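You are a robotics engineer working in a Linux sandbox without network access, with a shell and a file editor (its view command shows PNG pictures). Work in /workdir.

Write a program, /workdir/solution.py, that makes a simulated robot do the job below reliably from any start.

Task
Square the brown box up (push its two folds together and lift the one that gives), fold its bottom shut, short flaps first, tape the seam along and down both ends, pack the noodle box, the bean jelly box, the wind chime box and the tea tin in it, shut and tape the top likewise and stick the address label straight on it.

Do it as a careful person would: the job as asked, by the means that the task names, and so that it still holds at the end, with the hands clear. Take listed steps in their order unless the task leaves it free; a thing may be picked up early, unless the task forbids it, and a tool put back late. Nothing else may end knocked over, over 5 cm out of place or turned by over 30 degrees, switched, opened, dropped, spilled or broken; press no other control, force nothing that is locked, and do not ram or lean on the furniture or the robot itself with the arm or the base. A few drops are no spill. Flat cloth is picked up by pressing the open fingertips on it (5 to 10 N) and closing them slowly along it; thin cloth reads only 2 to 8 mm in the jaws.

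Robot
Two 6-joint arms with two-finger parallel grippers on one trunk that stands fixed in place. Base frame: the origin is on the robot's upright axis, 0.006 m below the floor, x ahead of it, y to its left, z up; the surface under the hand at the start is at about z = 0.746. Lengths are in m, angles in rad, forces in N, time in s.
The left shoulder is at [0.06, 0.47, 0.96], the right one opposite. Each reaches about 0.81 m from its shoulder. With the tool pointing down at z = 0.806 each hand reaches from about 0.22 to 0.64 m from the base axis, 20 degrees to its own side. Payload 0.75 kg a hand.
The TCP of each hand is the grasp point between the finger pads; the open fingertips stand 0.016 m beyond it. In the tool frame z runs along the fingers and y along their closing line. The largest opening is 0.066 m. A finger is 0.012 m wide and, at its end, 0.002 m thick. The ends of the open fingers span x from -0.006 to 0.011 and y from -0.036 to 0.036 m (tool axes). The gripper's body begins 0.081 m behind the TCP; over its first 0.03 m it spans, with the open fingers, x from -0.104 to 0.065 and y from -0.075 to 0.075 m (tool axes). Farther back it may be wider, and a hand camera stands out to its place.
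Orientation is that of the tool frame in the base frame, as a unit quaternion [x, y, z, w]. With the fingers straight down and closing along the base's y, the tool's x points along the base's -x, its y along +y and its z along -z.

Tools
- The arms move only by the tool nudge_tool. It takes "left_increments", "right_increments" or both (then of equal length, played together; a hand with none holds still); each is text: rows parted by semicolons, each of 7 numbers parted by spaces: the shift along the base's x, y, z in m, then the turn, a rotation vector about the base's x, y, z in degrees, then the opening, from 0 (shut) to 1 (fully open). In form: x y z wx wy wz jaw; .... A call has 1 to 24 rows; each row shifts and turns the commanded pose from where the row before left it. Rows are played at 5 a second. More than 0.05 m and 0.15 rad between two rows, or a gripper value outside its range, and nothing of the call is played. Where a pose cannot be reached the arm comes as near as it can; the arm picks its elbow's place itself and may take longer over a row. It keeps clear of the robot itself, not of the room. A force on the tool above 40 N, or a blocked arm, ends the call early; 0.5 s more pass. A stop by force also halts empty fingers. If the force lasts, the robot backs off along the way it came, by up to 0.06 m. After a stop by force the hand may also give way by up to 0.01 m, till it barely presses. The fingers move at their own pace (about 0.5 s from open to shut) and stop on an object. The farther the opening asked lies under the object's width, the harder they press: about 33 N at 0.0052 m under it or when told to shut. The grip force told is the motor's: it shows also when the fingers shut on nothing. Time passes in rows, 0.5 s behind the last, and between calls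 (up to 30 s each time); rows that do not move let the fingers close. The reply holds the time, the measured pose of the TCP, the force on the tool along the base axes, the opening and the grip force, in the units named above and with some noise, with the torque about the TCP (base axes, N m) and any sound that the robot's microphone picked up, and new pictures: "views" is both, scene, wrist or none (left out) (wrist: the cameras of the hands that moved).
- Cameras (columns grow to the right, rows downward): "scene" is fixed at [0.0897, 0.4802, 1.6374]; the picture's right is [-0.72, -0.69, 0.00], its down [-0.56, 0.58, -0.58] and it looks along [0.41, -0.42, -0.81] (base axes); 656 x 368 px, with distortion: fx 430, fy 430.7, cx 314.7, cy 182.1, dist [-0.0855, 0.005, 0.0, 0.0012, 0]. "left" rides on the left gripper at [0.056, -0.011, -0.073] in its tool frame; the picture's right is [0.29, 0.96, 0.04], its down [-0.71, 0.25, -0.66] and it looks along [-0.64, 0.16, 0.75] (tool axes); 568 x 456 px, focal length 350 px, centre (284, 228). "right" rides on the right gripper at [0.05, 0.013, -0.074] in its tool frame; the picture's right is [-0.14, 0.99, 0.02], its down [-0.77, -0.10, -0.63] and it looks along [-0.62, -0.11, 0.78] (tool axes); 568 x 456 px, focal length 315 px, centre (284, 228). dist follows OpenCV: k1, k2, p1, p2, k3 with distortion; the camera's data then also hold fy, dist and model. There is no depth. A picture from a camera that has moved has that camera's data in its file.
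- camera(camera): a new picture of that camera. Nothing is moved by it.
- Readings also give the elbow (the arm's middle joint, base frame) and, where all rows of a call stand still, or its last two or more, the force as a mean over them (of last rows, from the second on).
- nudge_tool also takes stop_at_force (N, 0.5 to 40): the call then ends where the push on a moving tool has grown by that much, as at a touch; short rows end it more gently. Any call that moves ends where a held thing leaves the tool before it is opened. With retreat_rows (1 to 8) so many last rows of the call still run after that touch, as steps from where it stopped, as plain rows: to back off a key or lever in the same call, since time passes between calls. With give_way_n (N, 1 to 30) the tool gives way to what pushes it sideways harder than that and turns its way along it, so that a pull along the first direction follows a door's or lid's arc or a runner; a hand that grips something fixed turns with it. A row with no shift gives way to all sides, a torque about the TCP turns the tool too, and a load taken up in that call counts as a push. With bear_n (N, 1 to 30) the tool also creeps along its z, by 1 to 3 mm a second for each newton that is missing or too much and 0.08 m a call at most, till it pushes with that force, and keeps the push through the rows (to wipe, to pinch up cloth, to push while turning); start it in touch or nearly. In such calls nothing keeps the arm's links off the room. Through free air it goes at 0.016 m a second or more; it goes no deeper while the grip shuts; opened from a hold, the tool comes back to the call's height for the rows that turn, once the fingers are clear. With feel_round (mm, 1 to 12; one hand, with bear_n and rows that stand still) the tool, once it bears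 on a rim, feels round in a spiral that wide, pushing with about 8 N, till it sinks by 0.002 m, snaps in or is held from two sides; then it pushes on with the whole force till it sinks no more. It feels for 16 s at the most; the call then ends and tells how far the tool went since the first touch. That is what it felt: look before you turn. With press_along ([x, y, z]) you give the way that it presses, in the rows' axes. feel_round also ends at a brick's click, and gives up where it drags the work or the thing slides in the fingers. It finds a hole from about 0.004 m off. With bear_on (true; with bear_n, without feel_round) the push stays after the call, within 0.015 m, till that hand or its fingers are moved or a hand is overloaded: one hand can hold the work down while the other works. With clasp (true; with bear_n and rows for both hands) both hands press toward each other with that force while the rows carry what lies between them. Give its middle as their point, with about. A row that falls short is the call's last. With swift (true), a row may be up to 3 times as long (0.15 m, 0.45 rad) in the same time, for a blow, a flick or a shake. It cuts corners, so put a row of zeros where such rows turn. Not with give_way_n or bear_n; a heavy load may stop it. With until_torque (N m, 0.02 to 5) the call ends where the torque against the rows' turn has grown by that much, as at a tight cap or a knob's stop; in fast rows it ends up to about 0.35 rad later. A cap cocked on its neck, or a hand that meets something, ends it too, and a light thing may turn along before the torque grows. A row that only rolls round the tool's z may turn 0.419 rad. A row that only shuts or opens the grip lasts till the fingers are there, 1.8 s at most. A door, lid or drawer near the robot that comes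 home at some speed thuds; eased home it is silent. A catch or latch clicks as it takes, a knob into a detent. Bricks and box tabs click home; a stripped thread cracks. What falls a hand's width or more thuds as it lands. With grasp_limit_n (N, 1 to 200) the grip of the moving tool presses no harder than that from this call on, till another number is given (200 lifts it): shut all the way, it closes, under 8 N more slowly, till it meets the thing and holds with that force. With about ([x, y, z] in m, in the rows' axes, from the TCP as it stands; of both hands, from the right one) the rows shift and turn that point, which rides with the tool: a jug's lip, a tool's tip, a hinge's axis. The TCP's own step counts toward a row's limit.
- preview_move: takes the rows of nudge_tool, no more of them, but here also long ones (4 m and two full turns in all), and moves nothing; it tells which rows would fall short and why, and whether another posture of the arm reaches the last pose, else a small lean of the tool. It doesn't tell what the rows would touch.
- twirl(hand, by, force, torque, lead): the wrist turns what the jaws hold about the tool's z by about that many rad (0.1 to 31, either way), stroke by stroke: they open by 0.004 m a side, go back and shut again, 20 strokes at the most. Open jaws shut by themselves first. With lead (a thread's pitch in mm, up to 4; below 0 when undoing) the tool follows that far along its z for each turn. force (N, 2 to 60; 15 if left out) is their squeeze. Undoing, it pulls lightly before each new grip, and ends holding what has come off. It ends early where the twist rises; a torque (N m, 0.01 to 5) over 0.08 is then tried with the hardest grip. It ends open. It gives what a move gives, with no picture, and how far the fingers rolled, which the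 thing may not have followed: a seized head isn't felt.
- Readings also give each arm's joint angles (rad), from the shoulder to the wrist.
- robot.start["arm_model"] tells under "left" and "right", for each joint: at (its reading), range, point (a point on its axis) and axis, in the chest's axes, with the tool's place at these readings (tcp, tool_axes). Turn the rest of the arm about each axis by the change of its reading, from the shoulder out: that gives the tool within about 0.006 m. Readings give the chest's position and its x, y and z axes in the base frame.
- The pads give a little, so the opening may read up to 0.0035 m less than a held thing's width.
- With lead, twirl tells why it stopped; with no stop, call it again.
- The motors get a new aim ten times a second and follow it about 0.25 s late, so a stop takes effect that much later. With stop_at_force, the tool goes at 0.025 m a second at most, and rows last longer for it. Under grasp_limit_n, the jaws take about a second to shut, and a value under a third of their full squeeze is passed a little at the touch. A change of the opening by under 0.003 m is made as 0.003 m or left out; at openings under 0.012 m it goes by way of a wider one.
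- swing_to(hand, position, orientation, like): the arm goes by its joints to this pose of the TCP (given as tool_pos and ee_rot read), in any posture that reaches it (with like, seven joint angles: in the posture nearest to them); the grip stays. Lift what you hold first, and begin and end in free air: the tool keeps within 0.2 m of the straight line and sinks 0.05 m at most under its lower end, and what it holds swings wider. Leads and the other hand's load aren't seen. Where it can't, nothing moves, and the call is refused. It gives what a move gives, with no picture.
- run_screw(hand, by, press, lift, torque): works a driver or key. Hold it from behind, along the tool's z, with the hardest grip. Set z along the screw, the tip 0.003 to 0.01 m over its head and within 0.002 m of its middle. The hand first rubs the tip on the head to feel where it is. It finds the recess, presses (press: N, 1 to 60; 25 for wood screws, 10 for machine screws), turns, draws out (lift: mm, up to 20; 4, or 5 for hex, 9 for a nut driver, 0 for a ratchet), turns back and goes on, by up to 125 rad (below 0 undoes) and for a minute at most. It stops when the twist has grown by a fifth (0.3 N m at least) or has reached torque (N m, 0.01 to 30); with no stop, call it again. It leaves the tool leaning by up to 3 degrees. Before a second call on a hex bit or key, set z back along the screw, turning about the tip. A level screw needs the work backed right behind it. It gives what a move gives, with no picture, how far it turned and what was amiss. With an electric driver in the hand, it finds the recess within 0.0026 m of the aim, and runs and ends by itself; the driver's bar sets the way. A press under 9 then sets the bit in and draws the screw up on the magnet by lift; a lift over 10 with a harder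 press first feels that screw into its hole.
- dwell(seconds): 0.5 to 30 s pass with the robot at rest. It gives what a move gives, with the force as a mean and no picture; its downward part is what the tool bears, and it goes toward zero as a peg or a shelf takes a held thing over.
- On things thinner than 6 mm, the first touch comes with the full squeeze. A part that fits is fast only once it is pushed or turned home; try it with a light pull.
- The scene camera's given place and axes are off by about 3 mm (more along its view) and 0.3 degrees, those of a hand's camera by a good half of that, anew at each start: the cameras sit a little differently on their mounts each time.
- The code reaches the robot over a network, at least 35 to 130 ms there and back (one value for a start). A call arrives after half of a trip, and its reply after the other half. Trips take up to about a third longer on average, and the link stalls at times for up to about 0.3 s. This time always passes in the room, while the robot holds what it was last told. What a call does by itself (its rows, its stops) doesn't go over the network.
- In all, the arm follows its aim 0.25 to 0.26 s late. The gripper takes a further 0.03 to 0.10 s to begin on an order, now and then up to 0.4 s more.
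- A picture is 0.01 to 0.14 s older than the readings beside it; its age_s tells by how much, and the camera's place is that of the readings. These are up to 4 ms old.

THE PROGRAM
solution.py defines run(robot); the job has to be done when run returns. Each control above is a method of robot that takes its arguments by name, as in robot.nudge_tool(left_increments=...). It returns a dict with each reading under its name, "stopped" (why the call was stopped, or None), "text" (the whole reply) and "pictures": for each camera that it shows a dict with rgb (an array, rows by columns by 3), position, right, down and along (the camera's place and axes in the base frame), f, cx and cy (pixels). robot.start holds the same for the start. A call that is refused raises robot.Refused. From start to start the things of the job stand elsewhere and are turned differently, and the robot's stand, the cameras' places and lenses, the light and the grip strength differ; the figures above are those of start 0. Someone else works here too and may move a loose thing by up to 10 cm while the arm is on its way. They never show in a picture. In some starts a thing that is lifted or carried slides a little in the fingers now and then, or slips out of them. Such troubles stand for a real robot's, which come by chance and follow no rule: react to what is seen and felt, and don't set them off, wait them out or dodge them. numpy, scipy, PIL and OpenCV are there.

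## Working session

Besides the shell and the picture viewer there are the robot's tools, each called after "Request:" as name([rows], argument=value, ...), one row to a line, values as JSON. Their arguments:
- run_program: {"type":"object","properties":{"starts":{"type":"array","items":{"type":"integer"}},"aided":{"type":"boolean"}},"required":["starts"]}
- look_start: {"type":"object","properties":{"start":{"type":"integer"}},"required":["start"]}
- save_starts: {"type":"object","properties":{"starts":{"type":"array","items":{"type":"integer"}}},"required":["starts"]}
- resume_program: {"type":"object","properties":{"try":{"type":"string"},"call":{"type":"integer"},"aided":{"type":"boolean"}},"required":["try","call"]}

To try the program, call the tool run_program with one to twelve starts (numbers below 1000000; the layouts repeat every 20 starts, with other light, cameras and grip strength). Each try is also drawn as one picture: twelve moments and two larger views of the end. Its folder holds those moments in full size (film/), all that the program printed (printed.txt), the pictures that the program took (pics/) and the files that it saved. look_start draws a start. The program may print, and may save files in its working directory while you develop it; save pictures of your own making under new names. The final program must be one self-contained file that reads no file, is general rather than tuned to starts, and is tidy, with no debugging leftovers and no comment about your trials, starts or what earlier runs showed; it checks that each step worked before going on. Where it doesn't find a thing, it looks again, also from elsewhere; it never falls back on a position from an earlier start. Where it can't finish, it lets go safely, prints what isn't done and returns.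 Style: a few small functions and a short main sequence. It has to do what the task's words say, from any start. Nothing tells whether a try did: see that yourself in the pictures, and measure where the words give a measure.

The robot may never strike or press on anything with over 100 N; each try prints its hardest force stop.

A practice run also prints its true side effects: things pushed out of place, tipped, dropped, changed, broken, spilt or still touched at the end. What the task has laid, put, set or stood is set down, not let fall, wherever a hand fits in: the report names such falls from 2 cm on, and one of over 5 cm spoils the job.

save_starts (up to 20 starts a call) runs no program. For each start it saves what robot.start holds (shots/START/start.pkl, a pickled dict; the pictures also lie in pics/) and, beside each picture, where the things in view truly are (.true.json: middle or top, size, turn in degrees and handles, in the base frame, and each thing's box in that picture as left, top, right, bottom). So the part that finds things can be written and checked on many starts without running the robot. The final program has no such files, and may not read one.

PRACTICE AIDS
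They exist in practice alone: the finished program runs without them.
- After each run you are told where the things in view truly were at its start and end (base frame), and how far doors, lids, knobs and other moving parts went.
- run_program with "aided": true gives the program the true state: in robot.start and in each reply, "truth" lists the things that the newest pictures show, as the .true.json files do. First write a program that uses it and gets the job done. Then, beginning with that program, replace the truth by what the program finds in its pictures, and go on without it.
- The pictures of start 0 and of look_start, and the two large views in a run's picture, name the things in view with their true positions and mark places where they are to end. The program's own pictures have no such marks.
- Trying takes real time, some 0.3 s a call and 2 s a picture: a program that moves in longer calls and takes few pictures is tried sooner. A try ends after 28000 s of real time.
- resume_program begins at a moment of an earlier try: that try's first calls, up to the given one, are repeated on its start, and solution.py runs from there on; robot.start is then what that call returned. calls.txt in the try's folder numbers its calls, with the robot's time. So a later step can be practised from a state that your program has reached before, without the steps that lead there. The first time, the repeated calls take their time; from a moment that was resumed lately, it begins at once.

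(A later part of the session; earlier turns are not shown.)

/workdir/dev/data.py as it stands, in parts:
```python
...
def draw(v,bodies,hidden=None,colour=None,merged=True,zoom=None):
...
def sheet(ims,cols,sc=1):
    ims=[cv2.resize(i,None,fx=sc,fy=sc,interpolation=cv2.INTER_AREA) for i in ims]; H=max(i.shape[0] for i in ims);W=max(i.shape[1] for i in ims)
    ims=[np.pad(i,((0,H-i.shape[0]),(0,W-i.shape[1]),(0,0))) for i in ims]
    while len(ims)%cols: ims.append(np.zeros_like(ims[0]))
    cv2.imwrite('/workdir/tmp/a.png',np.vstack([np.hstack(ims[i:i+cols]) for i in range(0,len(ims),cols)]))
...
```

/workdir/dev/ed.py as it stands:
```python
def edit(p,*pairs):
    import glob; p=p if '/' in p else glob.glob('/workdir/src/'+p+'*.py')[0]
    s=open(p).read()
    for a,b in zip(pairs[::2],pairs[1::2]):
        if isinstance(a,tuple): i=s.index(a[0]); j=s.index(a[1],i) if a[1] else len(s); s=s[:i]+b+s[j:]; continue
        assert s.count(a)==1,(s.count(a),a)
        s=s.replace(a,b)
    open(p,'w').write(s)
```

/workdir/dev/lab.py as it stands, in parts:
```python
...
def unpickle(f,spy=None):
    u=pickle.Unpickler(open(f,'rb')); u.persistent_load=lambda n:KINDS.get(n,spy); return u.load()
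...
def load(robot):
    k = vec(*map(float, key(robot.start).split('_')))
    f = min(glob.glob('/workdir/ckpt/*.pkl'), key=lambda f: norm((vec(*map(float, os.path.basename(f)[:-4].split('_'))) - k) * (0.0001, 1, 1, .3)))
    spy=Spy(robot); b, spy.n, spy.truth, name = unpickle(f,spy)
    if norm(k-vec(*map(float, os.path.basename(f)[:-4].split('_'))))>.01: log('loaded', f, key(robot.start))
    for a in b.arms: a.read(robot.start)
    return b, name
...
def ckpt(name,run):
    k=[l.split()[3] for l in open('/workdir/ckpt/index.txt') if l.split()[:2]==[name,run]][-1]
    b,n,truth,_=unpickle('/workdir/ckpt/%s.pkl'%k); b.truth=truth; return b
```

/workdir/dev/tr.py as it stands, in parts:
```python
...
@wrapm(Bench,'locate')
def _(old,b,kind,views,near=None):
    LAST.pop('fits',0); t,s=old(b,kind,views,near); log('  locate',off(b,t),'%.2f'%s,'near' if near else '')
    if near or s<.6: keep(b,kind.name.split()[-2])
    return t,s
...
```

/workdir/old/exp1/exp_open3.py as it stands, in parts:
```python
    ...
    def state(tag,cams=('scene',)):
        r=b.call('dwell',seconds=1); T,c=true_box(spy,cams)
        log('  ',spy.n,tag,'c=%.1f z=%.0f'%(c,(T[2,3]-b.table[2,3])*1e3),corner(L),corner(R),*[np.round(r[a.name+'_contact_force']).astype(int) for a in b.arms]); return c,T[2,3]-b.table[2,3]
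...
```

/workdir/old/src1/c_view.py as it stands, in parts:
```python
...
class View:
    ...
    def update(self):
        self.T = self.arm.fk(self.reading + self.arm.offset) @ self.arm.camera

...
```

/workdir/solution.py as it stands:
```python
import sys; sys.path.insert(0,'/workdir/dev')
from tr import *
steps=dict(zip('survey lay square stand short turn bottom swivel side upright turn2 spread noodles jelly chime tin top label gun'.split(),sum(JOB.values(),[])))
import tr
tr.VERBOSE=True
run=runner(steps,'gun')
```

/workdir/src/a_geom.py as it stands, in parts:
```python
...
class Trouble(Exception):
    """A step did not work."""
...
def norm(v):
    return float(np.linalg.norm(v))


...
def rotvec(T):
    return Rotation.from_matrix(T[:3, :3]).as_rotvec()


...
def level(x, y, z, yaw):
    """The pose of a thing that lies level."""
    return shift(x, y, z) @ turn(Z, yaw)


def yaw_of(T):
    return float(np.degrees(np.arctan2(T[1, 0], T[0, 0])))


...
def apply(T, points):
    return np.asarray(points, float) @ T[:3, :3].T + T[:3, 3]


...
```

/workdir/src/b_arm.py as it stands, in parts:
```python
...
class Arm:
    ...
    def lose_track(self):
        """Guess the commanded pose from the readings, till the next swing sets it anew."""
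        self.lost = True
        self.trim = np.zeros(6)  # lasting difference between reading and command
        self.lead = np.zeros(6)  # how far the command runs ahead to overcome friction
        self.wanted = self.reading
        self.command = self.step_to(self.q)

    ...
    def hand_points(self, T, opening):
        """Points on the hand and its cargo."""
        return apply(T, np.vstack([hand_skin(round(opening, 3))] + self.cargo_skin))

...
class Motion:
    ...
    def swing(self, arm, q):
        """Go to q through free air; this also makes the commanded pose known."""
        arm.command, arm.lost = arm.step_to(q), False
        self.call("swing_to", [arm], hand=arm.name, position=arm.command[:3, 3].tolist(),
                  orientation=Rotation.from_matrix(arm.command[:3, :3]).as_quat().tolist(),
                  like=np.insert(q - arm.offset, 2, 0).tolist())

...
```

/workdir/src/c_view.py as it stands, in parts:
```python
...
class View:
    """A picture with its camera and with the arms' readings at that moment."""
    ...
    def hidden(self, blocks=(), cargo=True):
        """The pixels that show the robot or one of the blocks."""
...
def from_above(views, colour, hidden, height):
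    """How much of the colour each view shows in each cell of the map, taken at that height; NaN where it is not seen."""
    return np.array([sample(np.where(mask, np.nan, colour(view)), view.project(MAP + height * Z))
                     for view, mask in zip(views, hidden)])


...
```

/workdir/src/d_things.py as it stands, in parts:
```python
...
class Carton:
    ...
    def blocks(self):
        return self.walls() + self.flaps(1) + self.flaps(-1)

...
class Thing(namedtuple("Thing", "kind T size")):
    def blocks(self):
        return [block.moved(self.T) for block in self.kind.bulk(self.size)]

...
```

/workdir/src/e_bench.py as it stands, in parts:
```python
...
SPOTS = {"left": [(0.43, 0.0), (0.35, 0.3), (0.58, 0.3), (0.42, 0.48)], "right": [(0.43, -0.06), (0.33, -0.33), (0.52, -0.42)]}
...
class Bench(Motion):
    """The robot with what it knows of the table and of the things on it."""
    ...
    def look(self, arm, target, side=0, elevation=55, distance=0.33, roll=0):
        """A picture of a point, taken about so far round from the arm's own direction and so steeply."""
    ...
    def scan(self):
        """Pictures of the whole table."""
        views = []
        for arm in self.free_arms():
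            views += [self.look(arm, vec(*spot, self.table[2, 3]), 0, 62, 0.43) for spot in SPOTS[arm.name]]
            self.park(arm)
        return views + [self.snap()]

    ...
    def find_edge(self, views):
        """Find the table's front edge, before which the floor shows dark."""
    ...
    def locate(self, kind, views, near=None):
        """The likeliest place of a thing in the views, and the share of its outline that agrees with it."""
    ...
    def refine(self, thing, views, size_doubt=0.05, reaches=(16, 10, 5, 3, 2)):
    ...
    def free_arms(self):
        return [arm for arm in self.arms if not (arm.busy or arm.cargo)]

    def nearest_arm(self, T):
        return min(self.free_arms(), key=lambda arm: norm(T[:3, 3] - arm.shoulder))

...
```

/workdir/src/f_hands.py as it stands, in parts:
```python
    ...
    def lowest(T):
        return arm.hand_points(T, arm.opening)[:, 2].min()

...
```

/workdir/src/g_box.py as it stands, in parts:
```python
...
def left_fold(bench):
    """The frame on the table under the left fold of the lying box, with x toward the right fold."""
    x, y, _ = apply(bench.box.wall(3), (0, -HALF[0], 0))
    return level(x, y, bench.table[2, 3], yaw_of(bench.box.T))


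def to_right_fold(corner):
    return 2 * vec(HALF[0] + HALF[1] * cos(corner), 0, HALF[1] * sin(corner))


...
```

```bash
cd /workdir && cat > dev/cmp.py <<'E'
import json,glob,sys,numpy as np
def T(s):
    T={}
    for f in glob.glob(f'/workdir/shots/{s}/pics/*.true.json'):
        J=json.load(open(f)); T.update({t['name']:t for t in (J if isinstance(J,list) else J['things'])})
    return T
if __name__=='__main__':
  for s in sys.argv[1:]:
    t=T(s); print('%4s'%s,*['%s[%3d %4d %4d]'%(n.split()[-2][:3],*(np.array(t[n]['centre'][:2])*1e3),t[n]['yaw']) if n in t else ' '*18 for n in('brown box','noodle box','bean jelly box','wind chime box','tea tin','red tape gun','address label','magazine bundle')])
E
python3 dev/cmp.py $(for i in $(seq 0 19); do echo $i $((200+i)); done)
```

```text
   0 bro[450   71  -92] noo[419  250  -91] jel[487  330  -90] chi[454  414  -49] tea[324 -237  -74]                    add[608  296  -92]                   
 200 bro[450   71  -92] noo[419  250  -91] jel[487  330  -90] chi[455  414  -49] tea[324 -237  -74]                    add[608  295  -92]                   
   1 bro[499   57  -86] noo[493  346  167] jel[432  219 -113] chi[355  475 -110] tea[430 -266  -92]                    add[630  298  -86] mag[526  564  -86]
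 201 bro[499   57  -86] noo[493  346  167] jel[432  219 -113] chi[355  475 -110] tea[430 -266  -92]                    add[630  298  -86]                   
   2 bro[487  -15 -111] noo[429  162  -96] jel[382  293   29] chi[638  335  141] tea[292 -268 -104]                    add[606  189 -100]                   
 202 bro[487  -15 -111] noo[429  162  -96] jel[382  293   29] chi[638  335  141] tea[292 -268 -104]                    add[606  189 -100]                   
   3 bro[461  -35  -94] noo[464  127 -101] jel[457  249  164] chi[372 -341  -85] tea[586  295 -112]                    add[639  154 -107]                   
 203 bro[461  -35  -94] noo[464  127 -101] jel[457  249  164] chi[372 -341  -85] tea[586  295 -113]                    add[639  154 -107]                   
   4 bro[475   79  -94] noo[447  241  -88] jel[513  395  -31] chi[371  489   61] tea[325 -253  -92] tap[482 -352   36] add[641  298  -94]                   
 204 bro[475   79  -94] noo[447  241  -88] jel[513  395  -31] chi[371  489   61] tea[325 -253  -92]                    add[641  298  -94] mag[576  576   86]
   5 bro[371  -24  -70] noo[457  280  175] jel[356  148  -86]                    tea[279 -338  -95]                    add[564  249 -120] mag[512  474  -85]
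 205 bro[371  -24  -70] noo[458  280  175] jel[356  148  -86] chi[318  316 -117] tea[279 -338  -95]                    add[564  249 -120]                   
   6 bro[363  -36  -68] noo[386  166 -102] jel[357  266  -93] chi[487  321 -152] tea[290 -351  -87]                    add[571  174 -101]                   
 206 bro[363  -36  -68] noo[386  166 -102] jel[357  266  -93] chi[487  321 -152] tea[290 -351  -87]                    add[571  174 -101]                   
   7 bro[408    0  -92] noo[359  190  -71] jel[491  348  104] chi[297  438 -158] tea[269 -338  -99] tap[432 -417   -4] add[567  223  -92]                   
 207 bro[408    0  -92] noo[359  190  -71] jel[491  348  104] chi[297  438 -158] tea[269 -338  -99]                    add[567  223  -92]                   
   8 bro[462   32  -98] noo[468  230  -99] jel[416  362  -86] chi[558  337  -15] tea[514 -303 -113]                    add[653  292  -93]                   
 208 bro[462   32  -98] noo[468  230  -99] jel[416  362  -86] chi[558  336  -15] tea[514 -303 -113]                    add[653  292  -93]                   
   9 bro[471   68 -103] noo[432  241  -92] jel[362  365 -171] chi[464  392  -46] tea[458 -260  -97]                    add[591  338  -82]                   
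 209 bro[471   68 -103] noo[432  241  -92] jel[362  365 -171] chi[464  392  -46] tea[458 -260  -97]                    add[591  338  -82]                   
  10 bro[423   -5  -84] noo[492  222 -108] jel[552  315  160] chi[426  322   64] tea[332 -329  -91]                    add[654  238 -100]                   
 210 bro[423   -5  -84] noo[492  222 -108] jel[552  315  160] chi[426  322   64] tea[332 -329  -91] tap[447 -401    8] add[654  238 -100]                   
  11 bro[446   55  -97] noo[396  216   85] jel[309  321  -92] chi[357  429   89] tea[348 -246  -67]                    add[504  391  -95]                   
 211 bro[446   55  -97] noo[396  216   85] jel[309  321  -92] chi[357  429   89] tea[348 -246  -67]                    add[504  391  -95]                   
  12 bro[446  -34  -77] noo[437  189  100] jel[640  262  151] chi[527  284  172] tea[294 -281  -68]                    add[639   99  -77]                   
 212 bro[446  -34  -77] noo[437  189  100] jel[640  262  151] chi[527  284  172] tea[294 -281  -68]                    add[639   99  -77]                   
  13 bro[468   25  -97] noo[418  201  -89] jel[373  325  100] chi[406  411  -87] tea[316 -291 -101]                    add[596  258  -75]                   
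 213 bro[468   25  -97] noo[418  201  -89] jel[373  325  100] chi[406  411  -87] tea[316 -291 -101]                    add[596  258  -75] mag[510  549  -90]
  14 bro[490   52  -87] noo[544  285   17] jel[428  285  -62] chi[629  416  140] tea[455 -286  -91]                    add[674  254 -100]                   
 214 bro[490   52  -87] noo[544  285   17] jel[428  285  -62] chi[629  416  140] tea[455 -286  -91]                    add[674  254 -100]                   
  15 bro[404  101  -90] noo[326  408  -26] jel[367  270   86] chi[507  436 -164] tea[297 -213  -79]                    add[553  331  -90]                   
 215 bro[404  101  -90] noo[326  408  -26] jel[367  270   86] chi[507  436 -164]                                       add[553  331  -90] mag[469  604  -90]
  16 bro[486  -22 -100] noo[514  217  -97] jel[412  313  148] chi[560  319  140] tea[379 -332  -89]                    add[709  203  -74]                   
 216 bro[486  -22 -100] noo[514  217  -97] jel[412  313  148] chi[560  319  140] tea[379 -332  -89] tap[590 -343  -20] add[709  203  -74]                   
  17 bro[391  125  -82] noo[587  335  -83] jel[644   81   93] chi[384  363  -61] tea[397 -217    1]                    add[623  207  -97]                   
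 217                    noo[587  335  -83] jel[644   81   93] chi[384  363  -61] tea[397 -217    1]                    add[623  207  -97]                   
  18                    noo[456  201 -101] jel[432  292  -82] chi[360 -302  153] tea[498  396  -79]                    add[646  267  -91]                   
 218 bro[492   39  -91] noo[456  201 -101] jel[432  292  -82] chi[360 -302  153] tea[499  396  -79]                    add[646  267  -91]                   
  19 bro[409   58  -84] noo[474  418  100] jel[222  460 -173] chi[298  264  -18] tea[319 -286  -88]                    add[536  302  -84]                   
 219 bro[409   58  -84] noo[474  418  100] jel[223  460 -173] chi[298  264  -18] tea[319 -286  -88]                    add[536  301  -84]                   
```

```bash
cd /workdir; cat > dev/t39.py <<'E'
import sys; sys.path.insert(0,'/workdir/dev')
from data import *
for run in sys.argv[1:]:
    V,b,t=unpickle(f'/workdir/runs/{run}/scan.pkl')
    b.find_edge(V); print(run,b.table[:3,3],yaw_of(b.table), apply(inv(b.table),t['bean jelly box']['centre']))
    th=Thing(JELLY,level(*t['bean jelly box']['centre'][:2],b.table[2,3],t['bean jelly box']['yaw']+90),JELLY.size)
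    f,s=b.refine(th,V); print('refine from truth',f.T[:2,3],s)
    f,s=b.locate(JELLY,V); print('locate',f.T[:2,3],s)
    sheet([draw(v,[k.corners for k in th.blocks()],colour=WINE) for v in V[:4]]+[draw(V[-1],[k.corners for k in th.blocks()],colour=WINE,zoom=450),draw(V[-1],[k.corners for k in th.blocks()],zoom=450)],3,.7)
E
ls -d runs/*_start19 | tail -3; python3 dev/t39.py $(basename $(ls runs/*_start19/scan.pkl | tail -1 | xargs dirname)) 166_start39
```

```text
runs/107_start19
runs/108_start19
runs/153_start19
153_start19 [0.231 0.02  0.736] 5.0 [0.029 0.439 0.014]
refine from truth [0.23  0.454] 0.4583333333333333
locate [0.231 0.453] 0.5
166_start39 [0.235 0.016 0.735] 4.0 [0.018 0.443 0.015]
refine from truth [0.232 0.456] 0.525
locate [ 0.424 -0.434] 0.2803738317757009
```

View /workdir/tmp/a.png

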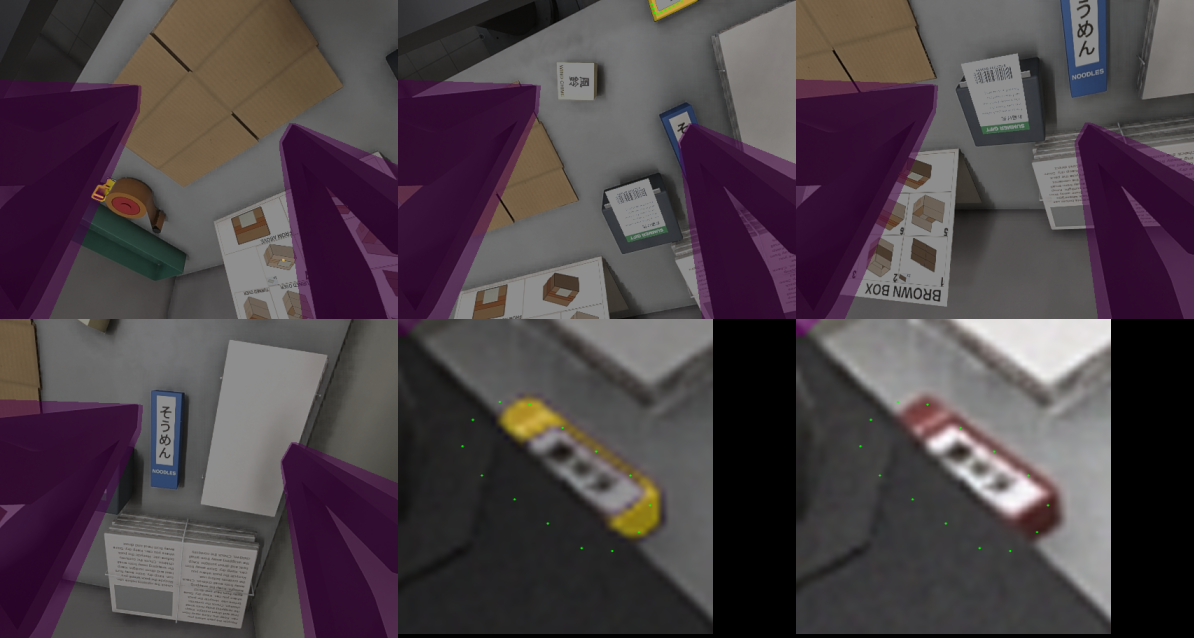

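```bash
cd /workdir && cat > dev/cover.py <<'E'
import sys; sys.path.insert(0,'/workdir/dev')
from data import *
ims=[]
for run in sys.argv[1:]:
    V,b,t=unpickle(f'/workdir/runs/{run}/scan.pkl'); V=[v for v in V if v.arm]
    n=np.isfinite(from_above(V,lambda v:np.ones(v.raw.shape[:2]),[v.hidden() for v in V],b.table[2,3]+.03)).sum(0)
    im=cv2.applyColorMap(np.uint8(np.minimum(n,4)*60),cv2.COLORMAP_HOT); im=np.ascontiguousarray(im.transpose(1,0,2)[::-1,::-1]); im=cv2.resize(im,None,fx=2,fy=2,interpolation=0)
    P=lambda p:(int((.75-p[1])/.002),int((.9-p[0])/.002))
    cv2.polylines(im,[np.int32([P(apply(b.table,p)) for p in((0,-.68,0),(0,.61,0),(.47,.61,0),(.47,-.68,0))])],True,(255,200,0))
    ims.append(im)
sheet(ims,2)
E
python3 dev/cover.py 166_start39 166_start31
```

```text
(no output)
```

View /workdir/tmp/a.png

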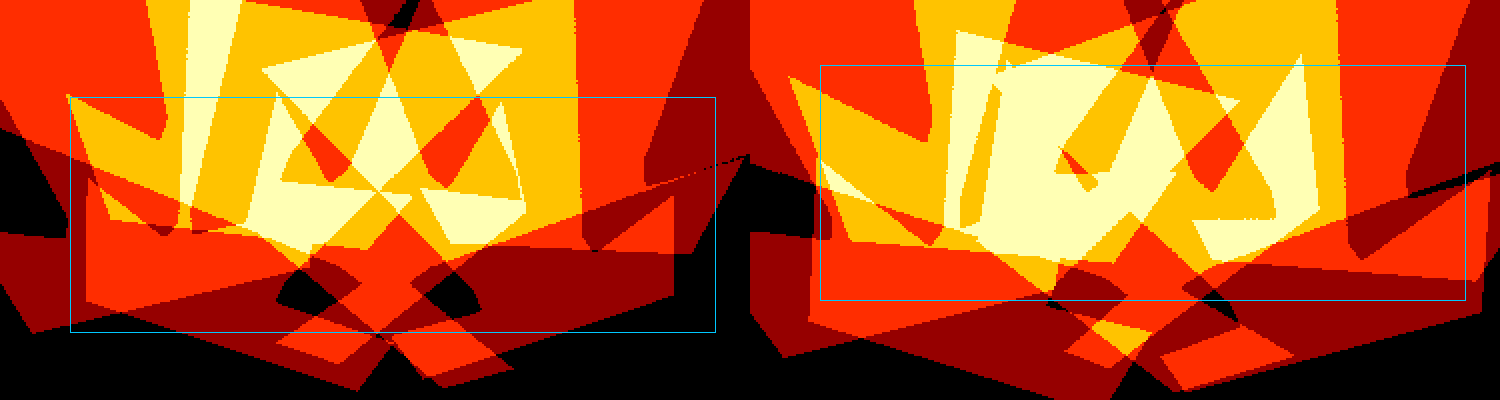

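```bash
cd /workdir/dev && python3 - <<'E'
from ed import edit
edit('e', '''SPOTS = {"left": [(0.43, 0.0), (0.35, 0.3), (0.58, 0.3), (0.42, 0.48)], "right": [(0.43, -0.06), (0.33, -0.33), (0.52, -0.42)]}
''','''SPOTS = {"left": [(0.3, 0.17), (0.43, 0.0), (0.35, 0.3), (0.58, 0.3), (0.42, 0.48), (0.25, 0.44)],
         "right": [(0.3, -0.17), (0.43, -0.06), (0.33, -0.33), (0.52, -0.42), (0.25, -0.44)]}
''', '''    def scan(self):
        """Pictures of the whole table."""
        views = []
        for arm in self.free_arms():
            views += [self.look(arm, vec(*spot, self.table[2, 3]), 0, 62, 0.43) for spot in SPOTS[arm.name]]
''','''    def scan(self, side=0):
        """Pictures of the whole table."""
        views = []
        for arm in self.free_arms():
            views += [self.look(arm, vec(*spot, self.table[2, 3]), side, 62, 0.43) for spot in SPOTS[arm.name]]
''', '''    def locate(self, kind, views, near=None):
''','''    def locate(self, kind, views, near=None, ruled_out=()):
''', '''            allowed &= np.linalg.norm(MAP[..., :2] - near.T[:2, 3], axis=2) < 0.15
''','''            allowed &= np.linalg.norm(MAP[..., :2] - near.T[:2, 3], axis=2) < 0.15
        for thing in ruled_out:
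            allowed &= np.linalg.norm(MAP[..., :2] - thing.T[:2, 3], axis=2) > 0.08
''', ('''        """Look closely at a thing: where it was''','''        raise Trouble(f"the {kind.name} is not to be found")'''),
'''        """Look closely at a thing from several sides: first where it was, then wherever else a scan shows it."""
        tried = []
        for scan_side in (None, 20, -20):
            likely = self.locate(kind, self.scan(scan_side), ruled_out=tried)[0] if tried else self.things[kind]
            for sides in ((-25, 25), (50, 0), (-50, 10)):
                views = [self.look(self.nearest_arm(likely.T), likely.T[:3, 3] + 0.03 * Z, side, 58, 0.3) for side in sides]
                found, share = self.locate(kind, views, likely)
                if share > kind.enough:
                    self.things[kind] = found
                    return found
            tried.append(likely)
''', '''        for _ in range(3):
            views = self.scan()
            if self.calibrate''','''        for side in (0, 20, -20):
            views = self.scan(side)
            if self.calibrate''')
E
cd /workdir; grep -n -A16 "def find(self" src/e_bench.py; sed -i 's/def _(old,b,kind,views,near=None):/def _(old,b,kind,views,near=None,**k):/; s/t,s=old(b,kind,views,near); log/t,s=old(b,kind,views,near,**k); log/' dev/tr.py
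cat > dev/cover.py <<'E'
import sys,os; sys.path.insert(0,'/workdir/dev')
from data import *
class Fake:
    class Refused(Exception): pass
    def __init__(s,start): s.start=start; s.state=dict(start)
    def out(s,**k):
        for a in s.b.arms: s.state[a.name+'_joint angles']=np.insert(a.wanted,2,0)
        return dict(s.state,text='',stopped=None)
    swing_to=nudge_tool=dwell=out
ims=[]
for s,side in((19,0),(11,0),(19,20),(3,-20)):
    f=Fake(pickle.load(open(f'/workdir/shots/{s}/start.pkl','rb'))); b=f.b=Bench(f)
    def snap(arm=None):
        if not arm: return None
        v=View(f.start['pictures'][arm.name],b.arms,arm); v.T=arm.at@arm.camera; return v
    b.snap=snap; old=b.reach; b.reach=lambda a,p:(print('%.2f'%p.cost,end=' '),old(a,p))
    for a in b.arms: b.swing(a,PARKED)
    V=[v for v in b.scan(side) if v]; print()
    n=np.isfinite(from_above(V,lambda v:np.ones(v.raw.shape[:2]),[v.hidden() for v in V],b.table[2,3]+.03)).sum(0)
    im=cv2.applyColorMap(np.uint8(np.minimum(n,4)*60),cv2.COLORMAP_HOT); im=np.ascontiguousarray(im.transpose(1,0,2)[::-1,::-1]); im=cv2.resize(im,None,fx=2,fy=2,interpolation=0)
    P=lambda p:(int((.75-p[1])/.002),int((.9-p[0])/.002))
    cv2.polylines(im,[np.int32([P(p) for p in((.2,-.6,0),(.2,.61,0),(.8,.61,0),(.8,-.6,0))])],True,(255,200,0))
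    ims.append(im)
sheet(ims,2,.7)
E
python3 dev/cover.py
```

```text
157:    def find(self, kind):
158-        """Look closely at a thing from several sides: first where it was, then wherever else a scan shows it."""
159-        tried = []
160-        for scan_side in (None, 20, -20):
161-            likely = self.locate(kind, self.scan(scan_side), ruled_out=tried)[0] if tried else self.things[kind]
162-            for sides in ((-25, 25), (50, 0), (-50, 10)):
163-                views = [self.look(self.nearest_arm(likely.T), likely.T[:3, 3] + 0.03 * Z, side, 58, 0.3) for side in sides]
164-                found, share = self.locate(kind, views, likely)
165-                if share > kind.enough:
166-                    self.things[kind] = found
167-                    return found
168-            tried.append(likely)
169-        raise Trouble(f"the {kind.name} is not to be found")
170-
171-    def free_arms(self):
172-        return [arm for arm in self.arms if not (arm.busy or arm.cargo)]
173-
0.15 0.02 0.10 0.01 0.10 0.36 0.00 0.09 0.02 0.11 0.03 0.27 0.00 
0.17 0.03 0.12 0.01 0.10 0.28 0.00 0.09 0.02 0.10 0.03 0.30 0.00 
0.11 0.04 0.10 0.02 0.10 0.35 0.00 0.06 0.03 0.13 0.02 0.25 0.00 
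0.12 0.03 0.11 0.01 0.10 0.36 0.00 0.10 0.02 0.11 0.02 0.31 0.00 
```

View /workdir/tmp/a.png

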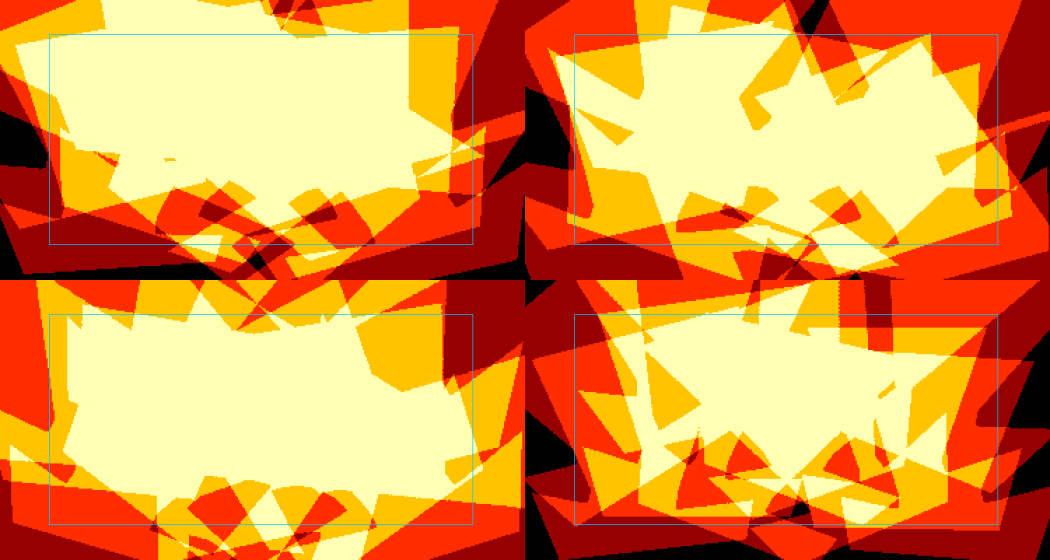

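```bash
cd /workdir && sed -i 's/for scan_side in (None, 20, -20):/for scan_side in (0, 20, -20):/' src/e_bench.py; head -c 600 runs/166_start31/readings.txt; echo; sed -n '132,142p' runs/166_start31/calls.txt | cut -c1-150; cat dev/peek.py | head -30; grep "gives" runs/16*/log.txt | awk '{print $1,$4}' | sed 's/runs.//; s/.log.txt://' | tr '\n' ';'
```

```text
1 1.4 -0.098 -0.394 0.0 1.798 -0.003 1.6 -0.003 10.6 0.4 7.1 0.08 -0.39 0.06 0.955 0.52 0.0 1.025 0.0 1.613 0.953 3.4 5.5 2.0 -0.14 -0.02 -0.04
2 3.4 -0.099 -0.396 0.0 1.798 -0.003 1.604 -0.005 11.1 -0.4 5.9 0.12 -0.34 0.02 -0.099 -0.396 0.0 1.799 0.0 1.599 -0.002 10.0 -0.6 8.2 -0.04 0.36 -0.03
3 6.6 0.853 0.047 0.0 1.621 0.089 1.293 -0.108 -8.9 10.5 -6.2 0.35 0.12 -0.02 -0.101 -0.398 0.0 1.801 0.0 1.599 -0.002 11.4 0.6 8.8 -0.04 0.35 -0.02
4 7.7 0.855 0.049 0.0 1.62 0.089 1.293 -0.11 -8.7 11.0 -5.0 0.34 0.15 0.0 -0.101 -0.398 0.0 1.801 0.0 1.599 -0.002 10.3 0.1 8.7 -0.05 0.38 -0.05
6 9.7 0.48
132 236.3 s nudge_tool
133 237.1 s nudge_tool
134 238.7 s nudge_tool
135 239.5 s nudge_tool
136 240.3 s nudge_tool
137 241.3 s nudge_tool
138 242.1 s nudge_tool
139 242.9 s nudge_tool
140 244.1 s nudge_tool
141 245.4 s swing_to
142 246.6 s nudge_tool
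import sys; sys.path.insert(0,'/workdir/dev')
from lab import *
def run(robot):
    ims=[]; T={}
    for c in('scene','left','right'):
        r=robot.camera(camera=c); im=np.asarray(r['pictures'][c]['rgb'])[...,::-1]; T.update({t['name']:t for t in r.get('truth',[])}); ims.append(cv2.resize(im,None,fx=368/len(im),fy=368/len(im),interpolation=cv2.INTER_AREA))
    im=np.hstack(ims); cv2.imwrite('/workdir/tmp/a.png',im); cv2.imwrite('peek.png',im); log('c',T.get('brown box left wall',{}).get('now'))
    for n,t in T.items():
        if 'brown box ' not in n: log(n,t.get('centre'),t.get('yaw'),t.get('tilt'))
    log({k:v for k,v in robot.start.items() if 'tool_pos' in k or 'width' in k})
    spy=Spy(robot); B,c=true_box(spy,('scene','left','right')); log(ptxt(B),c,'folds',apply(B,[s*vec(.115+.08*cos(c),.08*sin(c),0) for s in(-1,1)]).round(3).tolist())
163_start22 0.0108;163_start25 0.0114;163_start26 0.0116;163_start27 0.0074;163_start36 0.0102;165_start20 0.0099;165_start21 0.0084;165_start23 0.0115;165_start28 0.0483;165_start28 0.0068;165_start29 0.0104;165_start30 0.0095;166_start31 0.0221;166_start31 0.0236;166_start31 0.0224;166_start31 0.0208;166_start31 0.0255;166_start31 0.0218;166_start31 0.0256;166_start31 0.0221;166_start31 0.0222;166_start31 0.0228;166_start32 0.0485;166_start32 0.0091;166_start33 0.009;166_start35 0.0081;166_start37 0.0085;
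```

```bash
cd /workdir && cp dev/peek.py solution.py; awk '$1>=131 && $1<=141' runs/166_start31/readings.txt | awk '{print $1, "L",$10,$11,$12, "R",$23,$24,$25}'; python3 - <<'E'
import sys; sys.path.insert(0,'/workdir/dev')
from lab import *
b=ckpt('survey','166_start31'); G=left_fold(b); print('table',b.table[2,3],'fold',G[:3,3],to_right_fold(2))
for a in b.arms: print(a.offset.round(3),a.mount_error[:3,3].round(4),rotvec(a.mount_error).round(4))
for l in open('/workdir/runs/166_start31/readings.txt'):
    v=list(map(float,l.split()))
    if 128<=v[0]<=141 or 185<=v[0]<=215:
        o=[]
        for a,k in zip(b.arms,(2,15)):
            a.reading=np.delete(v[k:k+7],2); o+=[((inv(G)@a.at@TIP)[:3,3]*1e3).round(1),np.round(v[k+7:k+10])]
        print(int(v[0]),*o)
E
```

```text
131 L -19.3 12.8 13.1 R 3.4 2.2 5.8
132 L -22.8 15.6 17.4 R 3.9 1.6 6.0
133 L -27.0 18.3 20.1 R 3.8 2.3 6.0
134 L -28.0 18.6 20.6 R -0.7 0.0 5.5
135 L -27.2 18.0 20.2 R -3.3 -2.3 4.7
136 L -26.8 18.3 20.5 R -8.4 -5.8 6.9
137 L -20.4 15.4 19.7 R -16.0 -10.5 12.7
138 L -18.1 13.3 19.3 R -17.2 -11.1 15.7
139 L -16.9 12.7 18.7 R -17.7 -11.7 21.1
140 L 0.8 -0.2 5.4 R -2.1 -0.5 2.9
141 L 1.2 -0.8 4.1 R 0.9 0.6 -1.3
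table 0.7332986812470806 fold [0.459 0.162 0.733] [0.39  0.    0.006]
[-0.005 -0.004  0.002  0.064 -0.023  0.04 ] [ 0.     0.001 -0.002] [-0.004  0.002  0.001]
[-0.004  0.006  0.002 -0.033  0.039 -0.027] [-0.     0.001  0.003] [-0.003 -0.001 -0.   ]
128 [-12.3  -0.7  34. ] [ 5. -2.  5.] [402.4   0.3  32.9] [3. 2. 4.]
129 [-12.2  -3.6   2.3] [-13.  10.   8.] [401.9   0.5  33. ] [4. 2. 6.]
130 [-12.1  -2.3   2.3] [-11.   8.   9.] [401.9   0.5  33. ] [4. 1. 4.]
131 [-12.2  -2.7   1.3] [-19.  13.  13.] [401.9   0.5  33. ] [3. 2. 6.]
132 [-11.9  -2.    1.8] [-23.  16.  17.] [401.9   0.5  33. ] [4. 2. 6.]
133 [-12.3  -0.9   2.1] [-27.  18.  20.] [401.9   0.5  33. ] [4. 2. 6.]
134 [-12.3  -1.1   1.6] [-28.  19.  21.] [402.6  -1.4   2.4] [-1.  0.  6.]
135 [-12.3  -1.1   1.6] [-27.  18.  20.] [404.4  -2.2  -0.9] [-3. -2.  5.]
136 [-12.3  -1.1   1.6] [-27.  18.  20.] [404.9  -2.8  -2.9] [-8. -6.  7.]
137 [-12.3  -1.1   1.6] [-20.  15.  20.] [404.1  -2.2  -2.5] [-16. -10.  13.]
138 [-12.1  -1.1   1.7] [-18.  13.  19.] [404.1  -2.2  -2.5] [-17. -11.  16.]
139 [-12.1  -1.1   1.7] [-17.  13.  19.] [403.8  -1.8  -2.6] [-18. -12.  21.]
140 [-11.8  -1.8   1.7] [ 1. -0.  5.] [404.6  -1.4  -2.3] [-2. -0.  3.]
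141 [-11.8  -1.8   1.7] [ 1. -1.  4.] [404.7  -1.5  -2.4] [ 1.  1. -1.]
185 [-12.   -1.6 119.5] [-10.   7.   2.] [403.2  -0.8 110.1] [2. 2. 5.]
186 [-11.6  -4.4  43.9] [ 4. -3.  5.] [403.3   0.5  32.7] [2. 2. 5.]
187 [-11.3  -3.6  15.4] [-2.  1.  4.] [403.5   0.2  31.8] [4. 2. 6.]
188 [-11.4  -3.8  14.9] [-2.  2.  6.] [404.   -1.9   2.6] [-0. -1.  4.]
189 [-11.4  -3.8  14.9] [-3.  1.  4.] [404.4  -2.2  -1.1] [-2. -0.  6.]
190 [-11.4  -3.8  14.9] [-3.  1.  5.] [404.7  -2.6  -2.3] [-5. -5.  7.]
191 [-11.4  -3.8  14.9] [-3.  1.  5.] [404.5  -2.7  -2.3] [-9. -6. 10.]
192 [-11.4  -3.8  14.9] [-3.  2.  6.] [404.5  -2.7  -2.9] [-15. -10.  16.]
193 [-11.4  -3.8  14.9] [-2.  1.  4.] [404.9  -2.3  -2.9] [-16. -10.  22.]
194 [-11.4  -3.8  14.9] [-2.  0.  5.] [405.   -1.8  -2.9] [-16. -12.  24.]
195 [-0.7 -7.8 23.6] [ 7. -4. -6.] [376.9  -2.8   2.9] [-6. -5.  3.]
196 [  9.5 -10.8  29.4] [12. -7. -5.] [364.1  -5.9  60.4] [11.  9. -6.]
197 [116.7 -29.8  36.2] [-10.  10.   6.] [372.9   7.3 161.5] [-13.  -8.  -2.]
198 [116.7 -29.5  35.6] [-9.  9.  6.] [373.2   6.7 161.4] [-14.  -8.  -2.]
199 [ 74.1 -30.8 146.8] [-2.  1. -8.] [417.6  16.1 277. ] [-0.  0. -8.]
200 [ 141.7 -120.5  267. ] [-1.  2. -9.] [417.4  16.5 277.6] [-0.  0. -8.]
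201 [ 141.7 -121.2  266.8] [-0.  2. -8.] [417.4  16.5 277.6] [-1.  1. -8.]
203 [ 141.7 -121.2  266.8] [-1.  2. -9.] [484.4 -29.7 258.4] [13.  3.  4.]
204 [ 141.7 -121.2  266.8] [-0.  1. -8.] [485.6 -29.4 258.2] [14.  4.  3.]
206 [ 141.7 -121.2  266.8] [-0.  2. -9.] [485.6 -29.4 258.2] [13.  4.  3.]
208 [ 73.4 -54.8 233.6] [ 2. -2.  7.] [485.6 -29.4 258.2] [13.  4.  4.]
209 [ 73.2 -54.9 233.3] [ 3. -2.  7.] [485.6 -29.4 258.2] [13.  3.  4.]
211 [ 73.2 -54.9 233.3] [ 3. -3.  6.] [518.7   5.1 221. ] [2. 1. 5.]
212 [ 73.2 -54.9 233.3] [ 2. -3.  6.] [518.6   4.2 219.7] [-2.  1.  2.]
214 [ 73.2 -54.9 233.3] [ 4. -3.  7.] [518.6   4.2 219.7] [-2.  1.  2.]
```

Request:
resume_program(try="166_start31", call=139, aided=true)

```text
start 31: the program ran to its end; ended at 244 s after 6 calls; force stops 0; side effects: the hand isn't clear of gift box; picture: runs/168_start31/film.png
truly, at the start (base frame, m): brown box middle [0.446, 0.055, 0.735], turned -97.0 degrees; noodle box middle [0.396, 0.216, 0.749], turned 85.0 degrees; brown box inside top [0.402, 0.06, 0.817], turned -97.0 degrees; bean jelly box middle [0.309, 0.321, 0.748], turned -92.0 degrees; wind chime box middle [0.358, 0.428, 0.759], turned 89.0 degrees; tea tin middle [0.348, -0.247, 0.768], turned -67.0 degrees; address label middle [0.504, 0.391, 0.808], turned -95.0 degrees; brown box back bottom flap middle [0.337, -0.093, 0.744], turned to 0.0 degrees (shut 90.0, open 0.0); brown box back wall middle [0.427, -0.104, 0.744], turned to 178.0 degrees (shut 90.0, open 0.0); label feeder middle [0.53, 0.388, 0.771], turned -95.0 degrees; brown box front bottom flap middle [0.356, 0.066, 0.735], turned to 0.0 degrees (shut 90.0, open 0.0); brown box back top flap middle [0.518, -0.115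, 0.744], turned to 0.0 degrees (shut 90.0, open 0.0); brown box left bottom flap middle [0.363, 0.1, 0.742], turned to 0.0 degrees (shut 90.0, open 0.0); brown box left wall middle [0.45, 0.09, 0.742], turned to 2.0 degrees (shut 90.0, open 0.0); brown box front top flap middle [0.537, 0.044, 0.735], turned to 0.0 degrees (shut 90.0, open 0.0); brown box left top flap middle [0.537, 0.08, 0.742], turned to 0.0 degrees (shut 90.0, open 0.0)
truly, at the end (base frame, m): brown box middle [0.446, 0.055, 0.735], turned -97.0 degrees; noodle box middle [0.485, 0.259, 0.749], turned 84.0 degrees; brown box inside top [0.402, 0.06, 0.817], turned -97.0 degrees; bean jelly box middle [0.309, 0.321, 0.748], turned -92.0 degrees; wind chime box middle [0.358, 0.428, 0.759], turned 89.0 degrees; tea tin middle [0.418, -0.465, 0.768], turned -71.0 degrees; address label middle [0.504, 0.391, 0.808], turned -95.0 degrees; brown box right wall middle [0.423, -0.139, 0.738], turned to 2.0 degrees (shut 90.0, open 0.0); brown box left wall middle [0.45, 0.09, 0.742], turned to 2.0 degrees (shut 90.0, open 0.0); brown box left bottom flap middle [0.363, 0.1, 0.742], turned to 0.0 degrees (shut 90.0, open 0.0); brown box back wall middle [0.427, -0.104, 0.744], turned to 178.0 degrees (shut 90.0, open 0.0); brown box right top flap middle [0.51, -0.149, 0.738], turned to -0.0 degrees (shut 90.0, open 0.0); brown box left top flap middle [0.537, 0.08, 0.742], turned to 0.0 degrees (shut 90.0, open 0.0); brown box back bottom flap middle [0.337, -0.093, 0.744], turned to 0.0 degrees (shut 90.0, open 0.0); brown box front bottom flap middle [0.356, 0.066, 0.735], turned to 0.0 degrees (shut 90.0, open 0.0); brown box back top flap middle [0.518, -0.115, 0.744], turned to 0.0 degrees (shut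 90.0, open 0.0)
truly, parts that move: brown box back bottom flap turns from 90 (shut) to 0 (open) degrees: 0 at the start, 0 to 0 on the way, 0 at the end; brown box back wall turns from 90 (shut) to 0 (open) degrees: 178 at the start, 178 to 178 on the way, 178 at the end; brown box front bottom flap turns from 90 (shut) to 0 (open) degrees: 0 at the start, 0 to 0 on the way, 0 at the end; brown box back top flap turns from 90 (shut) to 0 (open) degrees: 0 at the start, 0 to 0 on the way, 0 at the end; brown box left bottom flap turns from 90 (shut) to 0 (open) degrees: 0 at the start, 0 to 0 on the way, 0 at the end; brown box left wall turns from 90 (shut) to 0 (open) degrees: 2 at the start, 2 to 2 on the way, 2 at the end; brown box front top flap turns from 90 (shut) to 0 (open) degrees: 0 at the start, 0 to 0 on the way, 0 at the end; brown box left top flap turns from 90 (shut) to 0 (open) degrees: 0 at the start, 0 to 0 on the way, 0 at the end
```

View /workdir/tmp/a.png

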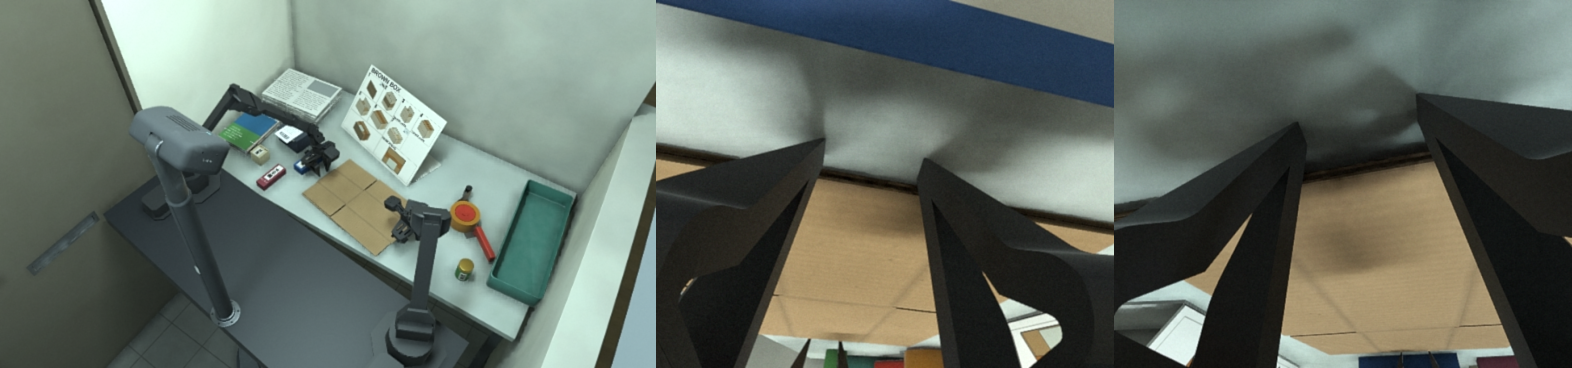

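```bash
cd /workdir && cat > dev/feel.py <<'E'
import sys; sys.path.insert(0,'/workdir/dev')
from lab import *
for d in sys.argv[1:]:
    run=os.path.basename(d)
    try: b=ckpt('survey',run)
    except Exception: continue
    rows=[list(map(float,l.split())) for l in open(d+'/readings.txt')]
    for a,k in zip(b.arms,(2,15)):
        out=[]; last=None
        for v in rows:
            if len(v)<28: continue
            a.reading=np.delete(v[k:k+7],2); z=(a.hand_points(a.at,.04)[:,2].min()-b.table[2,3])*1e3
            if z<5: out.append('%.1f:%d/%d'%(z,norm(v[k+7:k+10]),v[k+9]))
            elif len(out)>2: break
            else: out=[]
        print(run[4:],a.name[0],*out[:8])
E
python3 dev/feel.py runs/16[356]_*
```

```text
start22 l 1.4:6/5 -0.2:14/7 -0.6:10/7 -0.3:21/9 -0.3:24/12 -0.2:25/12 -0.7:23/11 -0.7:22/10
start22 r 1.7:5/5 1.7:11/11 1.7:13/13 1.7:20/18
start25 l -8.1:14/7 -9.5:16/9 -9.3:22/15 -9.6:30/20 -9.1:32/22 -9.1:33/23 -9.1:32/22 -9.9:33/23
start25 r 2.0:5/5 2.1:9/9 2.1:12/12 2.0:13/13 4.5:16/-4
start26 l -7.5:13/7 -7.3:17/10 -7.9:20/14 -7.9:23/17 -7.8:22/16 -7.8:22/16 -7.8:21/15 -7.8:21/15
start26 r 1.4:12/12 0.5:19/17 0.5:22/20 0.7:31/23 0.7:33/27 1.7:15/-3
start27 l 1.3:9/5 -0.3:19/9 -0.3:20/10 -0.1:16/12 -0.0:18/15 -0.0:18/15 -0.0:19/15 -0.1:19/16
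start27 r 0.8:5/4 -0.3:7/7 -0.3:15/14 -0.0:19/16 -0.0:23/20 3.7:18/7
start36 l 3.0:4/4 3.0:4/4 3.0:7/6 3.0:6/6 3.0:7/7 3.0:6/6 1.9:7/6 1.9:8/7
start36 r -3.6:4/4 -5.1:8/7 -5.0:12/11 -5.7:23/18 -5.7:26/22 -1.4:16/3
start20 l 2.3:6/5 1.4:7/6 1.4:13/11 0.9:17/14 1.0:21/17 1.0:19/16 1.0:19/16 1.0:19/15
start20 r 0.1:7/6 0.3:8/8 0.3:11/10 0.3:13/13 0.3:18/17 4.9:23/4
start21 l 2.6:6/4 1.2:6/6 0.2:14/10 0.2:17/12 0.3:19/14 0.4:22/16 0.4:22/15 0.4:21/15
start21 r 3.1:7/4 1.1:6/6 1.1:11/10 1.1:12/12 4.8:18/4
start23 l 2.5:7/5 0.4:17/7 -0.5:23/9 -0.4:23/8 -0.4:19/11 -0.4:21/12 -0.4:20/12 -0.4:20/11
start23 r 0.6:5/5 0.6:10/9 0.6:15/14 0.6:20/18 0.6:25/22
start28 l 1.5:5/5 0.4:8/7 0.4:12/8 0.5:15/12 0.6:17/13 0.6:17/12 0.6:17/12 0.6:16/11
start28 r 2.0:6/5 0.8:9/8 0.9:13/13 0.9:17/16 0.9:21/21 4.6:19/2
start29 l -3.1:5/4 -3.7:6/6 -3.7:10/8 -3.7:18/13 -3.7:17/12 -3.7:17/12 -3.6:17/12 -3.6:18/13
start29 r 1.2:5/4 -0.8:5/4 -1.7:9/9 -1.7:11/11 -1.6:17/17 -1.5:22/20 1.7:16/0
start30 l 1.6:6/4 0.3:7/6 0.3:8/8 0.4:12/12 0.4:15/15 0.4:15/15 0.4:14/14 0.4:15/15
start30 r 2.8:6/4 0.2:6/5 0.2:11/10 0.2:13/13 0.2:16/16
start31 l 0.6:18/7 0.7:16/8 -0.3:26/13 0.2:32/17 0.4:38/20 -0.1:39/20 -0.1:38/20 -0.1:38/20
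start31 r 1.7:5/5 -1.7:6/4 -3.7:12/6 -3.3:22/12 -3.3:25/15 -3.3:29/21 -3.0:3/2 -3.1:1/-1
start32 l 2.1:5/4 1.8:9/8 1.8:13/10 1.8:17/14 0.8:17/14 0.8:16/14 0.8:16/13 0.8:15/12
start32 r 0.7:6/6 0.7:7/7 0.8:11/10 0.8:16/14 0.7:16/16
start33 l 1.1:6/5 0.7:6/5 -0.2:17/8 -0.2:18/9 0.4:27/14 0.4:25/13 0.4:25/14 0.4:26/14
start33 r 1.8:6/5 0.6:9/9 0.6:11/11 0.6:13/13 0.6:20/19 4.0:17/4
start35 l 2.1:7/5 0.2:6/4 -0.6:8/8 -0.6:17/16 -0.6:17/15 -0.6:17/15 -0.6:18/17 -0.6:17/16
start35 r 2.2:5/4 1.9:11/11 1.9:12/11 1.9:16/16
start37 l 0.1:5/5 -0.9:9/9 -0.7:16/15 -0.6:18/17 -1.2:26/23 -1.2:27/25 -1.2:28/25 -1.2:28/25
start37 r 2.7:6/4 1.3:7/7 1.3:11/11 1.3:17/14 4.2:17/3
```

```bash
cd /workdir/dev && python3 - <<'E'
from ed import edit
edit('b', '''        self.width, self.squeeze = reply[self.name + "_gripper_width"], reply[self.name + "_grasp_force"]
''','''        self.width, self.squeeze = reply[self.name + "_gripper_width"], reply[self.name + "_grasp_force"]
        self.force = norm(reply[self.name + "_contact_force"])
''', '''            for arm in arms:
                arm.lose_track()
''','''            for arm in self.arms if reply["stopped"] else arms:
                arm.lose_track()
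''')
edit('f','''        if lowest(arm.at) > height + 0.005:
''','''        if lowest(arm.at) - height > (0.001 if arm.force > 17 else 0.005):
''')
E
cd /workdir; grep -B1 "gun home" runs/166_start3[2357]/log.txt | grep close | cut -c6-; ls runs/166_start32/fit_*close*; cat dev/showfit.py
```

```text
166_start32/log.txt-  close tape [14  9  0] z1 [44] change [11.6  5.8]
166_start32/log.txt-  close tape [15  9  0] z2 [45] change [11.1  6.4]
166_start32/log.txt-  close tape [15  8  0] z1 [42] change [18.1 10.2]
166_start33/log.txt-  close tape [0 4 1] z0 [77] change [2.7 6.4]
166_start33/log.txt-  close tape [-1  3  1] z1 [80] change [ 0.6 -0.6]
166_start33/log.txt-  close tape [0 4 2] z-1 [79] change [4.2 1.9]
166_start35/log.txt-  close tape [22 13  1] z0 [53] change [16.1 10. ]
166_start35/log.txt-  close tape [6 4 1] z0 [55] change [-1.4 -1.2]
166_start35/log.txt-  close tape [6 4 1] z-0 [55] change [1.7 0.4]
166_start35/log.txt-  close tape [21 15  1] z-0 [47] change [15.3 10.4]
166_start37/log.txt-  close tape [-3  2  0] z-4 [47] change [ 0.4 -2.7]
166_start37/log.txt-  close tape [-2  1  0] z-2 [59] change [ 2.2 -2.3]
runs/166_start32/fit_075_close.pkl
runs/166_start32/fit_236_close.pkl
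runs/166_start32/fit_283_close.pkl
runs/166_start32/fit_395_close.pkl
runs/166_start32/fit_409_close.pkl
runs/166_start32/fit_431_close.pkl
runs/166_start32/fit_443_close.pkl
runs/166_start32/fit_465_close.pkl
runs/166_start32/fit_479_close.pkl
runs/166_start32/fit_501_close.pkl
runs/166_start32/fit_516_close.pkl
runs/166_start32/fit_530_close.pkl
runs/166_start32/fit_574_close.pkl
runs/166_start32/fit_621_close.pkl
runs/166_start32/fit_716_close.pkl
runs/166_start32/fit_724_close.pkl
"""showfit.py cols scale files...: overlays of saved fits -> tmp/a.png"""
import sys; sys.path.insert(0,'/workdir/dev')
from tr import *
cols,s=int(sys.argv[1]),float(sys.argv[2]); ims=[]
for f in sys.argv[3:]:
    r,views,blocks,b=unpickle(f)
    for v in views:
        im=cv2.resize(v.raw[...,::-1],None,fx=s,fy=s); C=[k.corners for k in blocks]
        w,n=outline_points(v,C,v.hidden(cargo=False),True)
        for p in v.project(w@np.vstack(C)) if len(w) else []: cv2.circle(im,tuple(np.int32(p*s)),1,(255,0,255),-1)
        o=np.zeros((int(456*s)+1,int(656*s)+1,3),np.uint8); o[:im.shape[0],:im.shape[1]]=im; cv2.putText(o,f.split('runs/')[-1],(2,12),0,.4,(0,255,255)); ims.append(o)
ims+=[o*0]*(-len(ims)%cols)
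cv2.imwrite('/workdir/tmp/a.png',np.vstack([np.hstack(ims[i:i+cols]) for i in range(0,len(ims),cols)]))
```

```bash
cd /workdir; python3 dev/showfit.py 3 .7 runs/166_start32/fit_{236,283,621}_close.pkl
```

```text
(no output)
```

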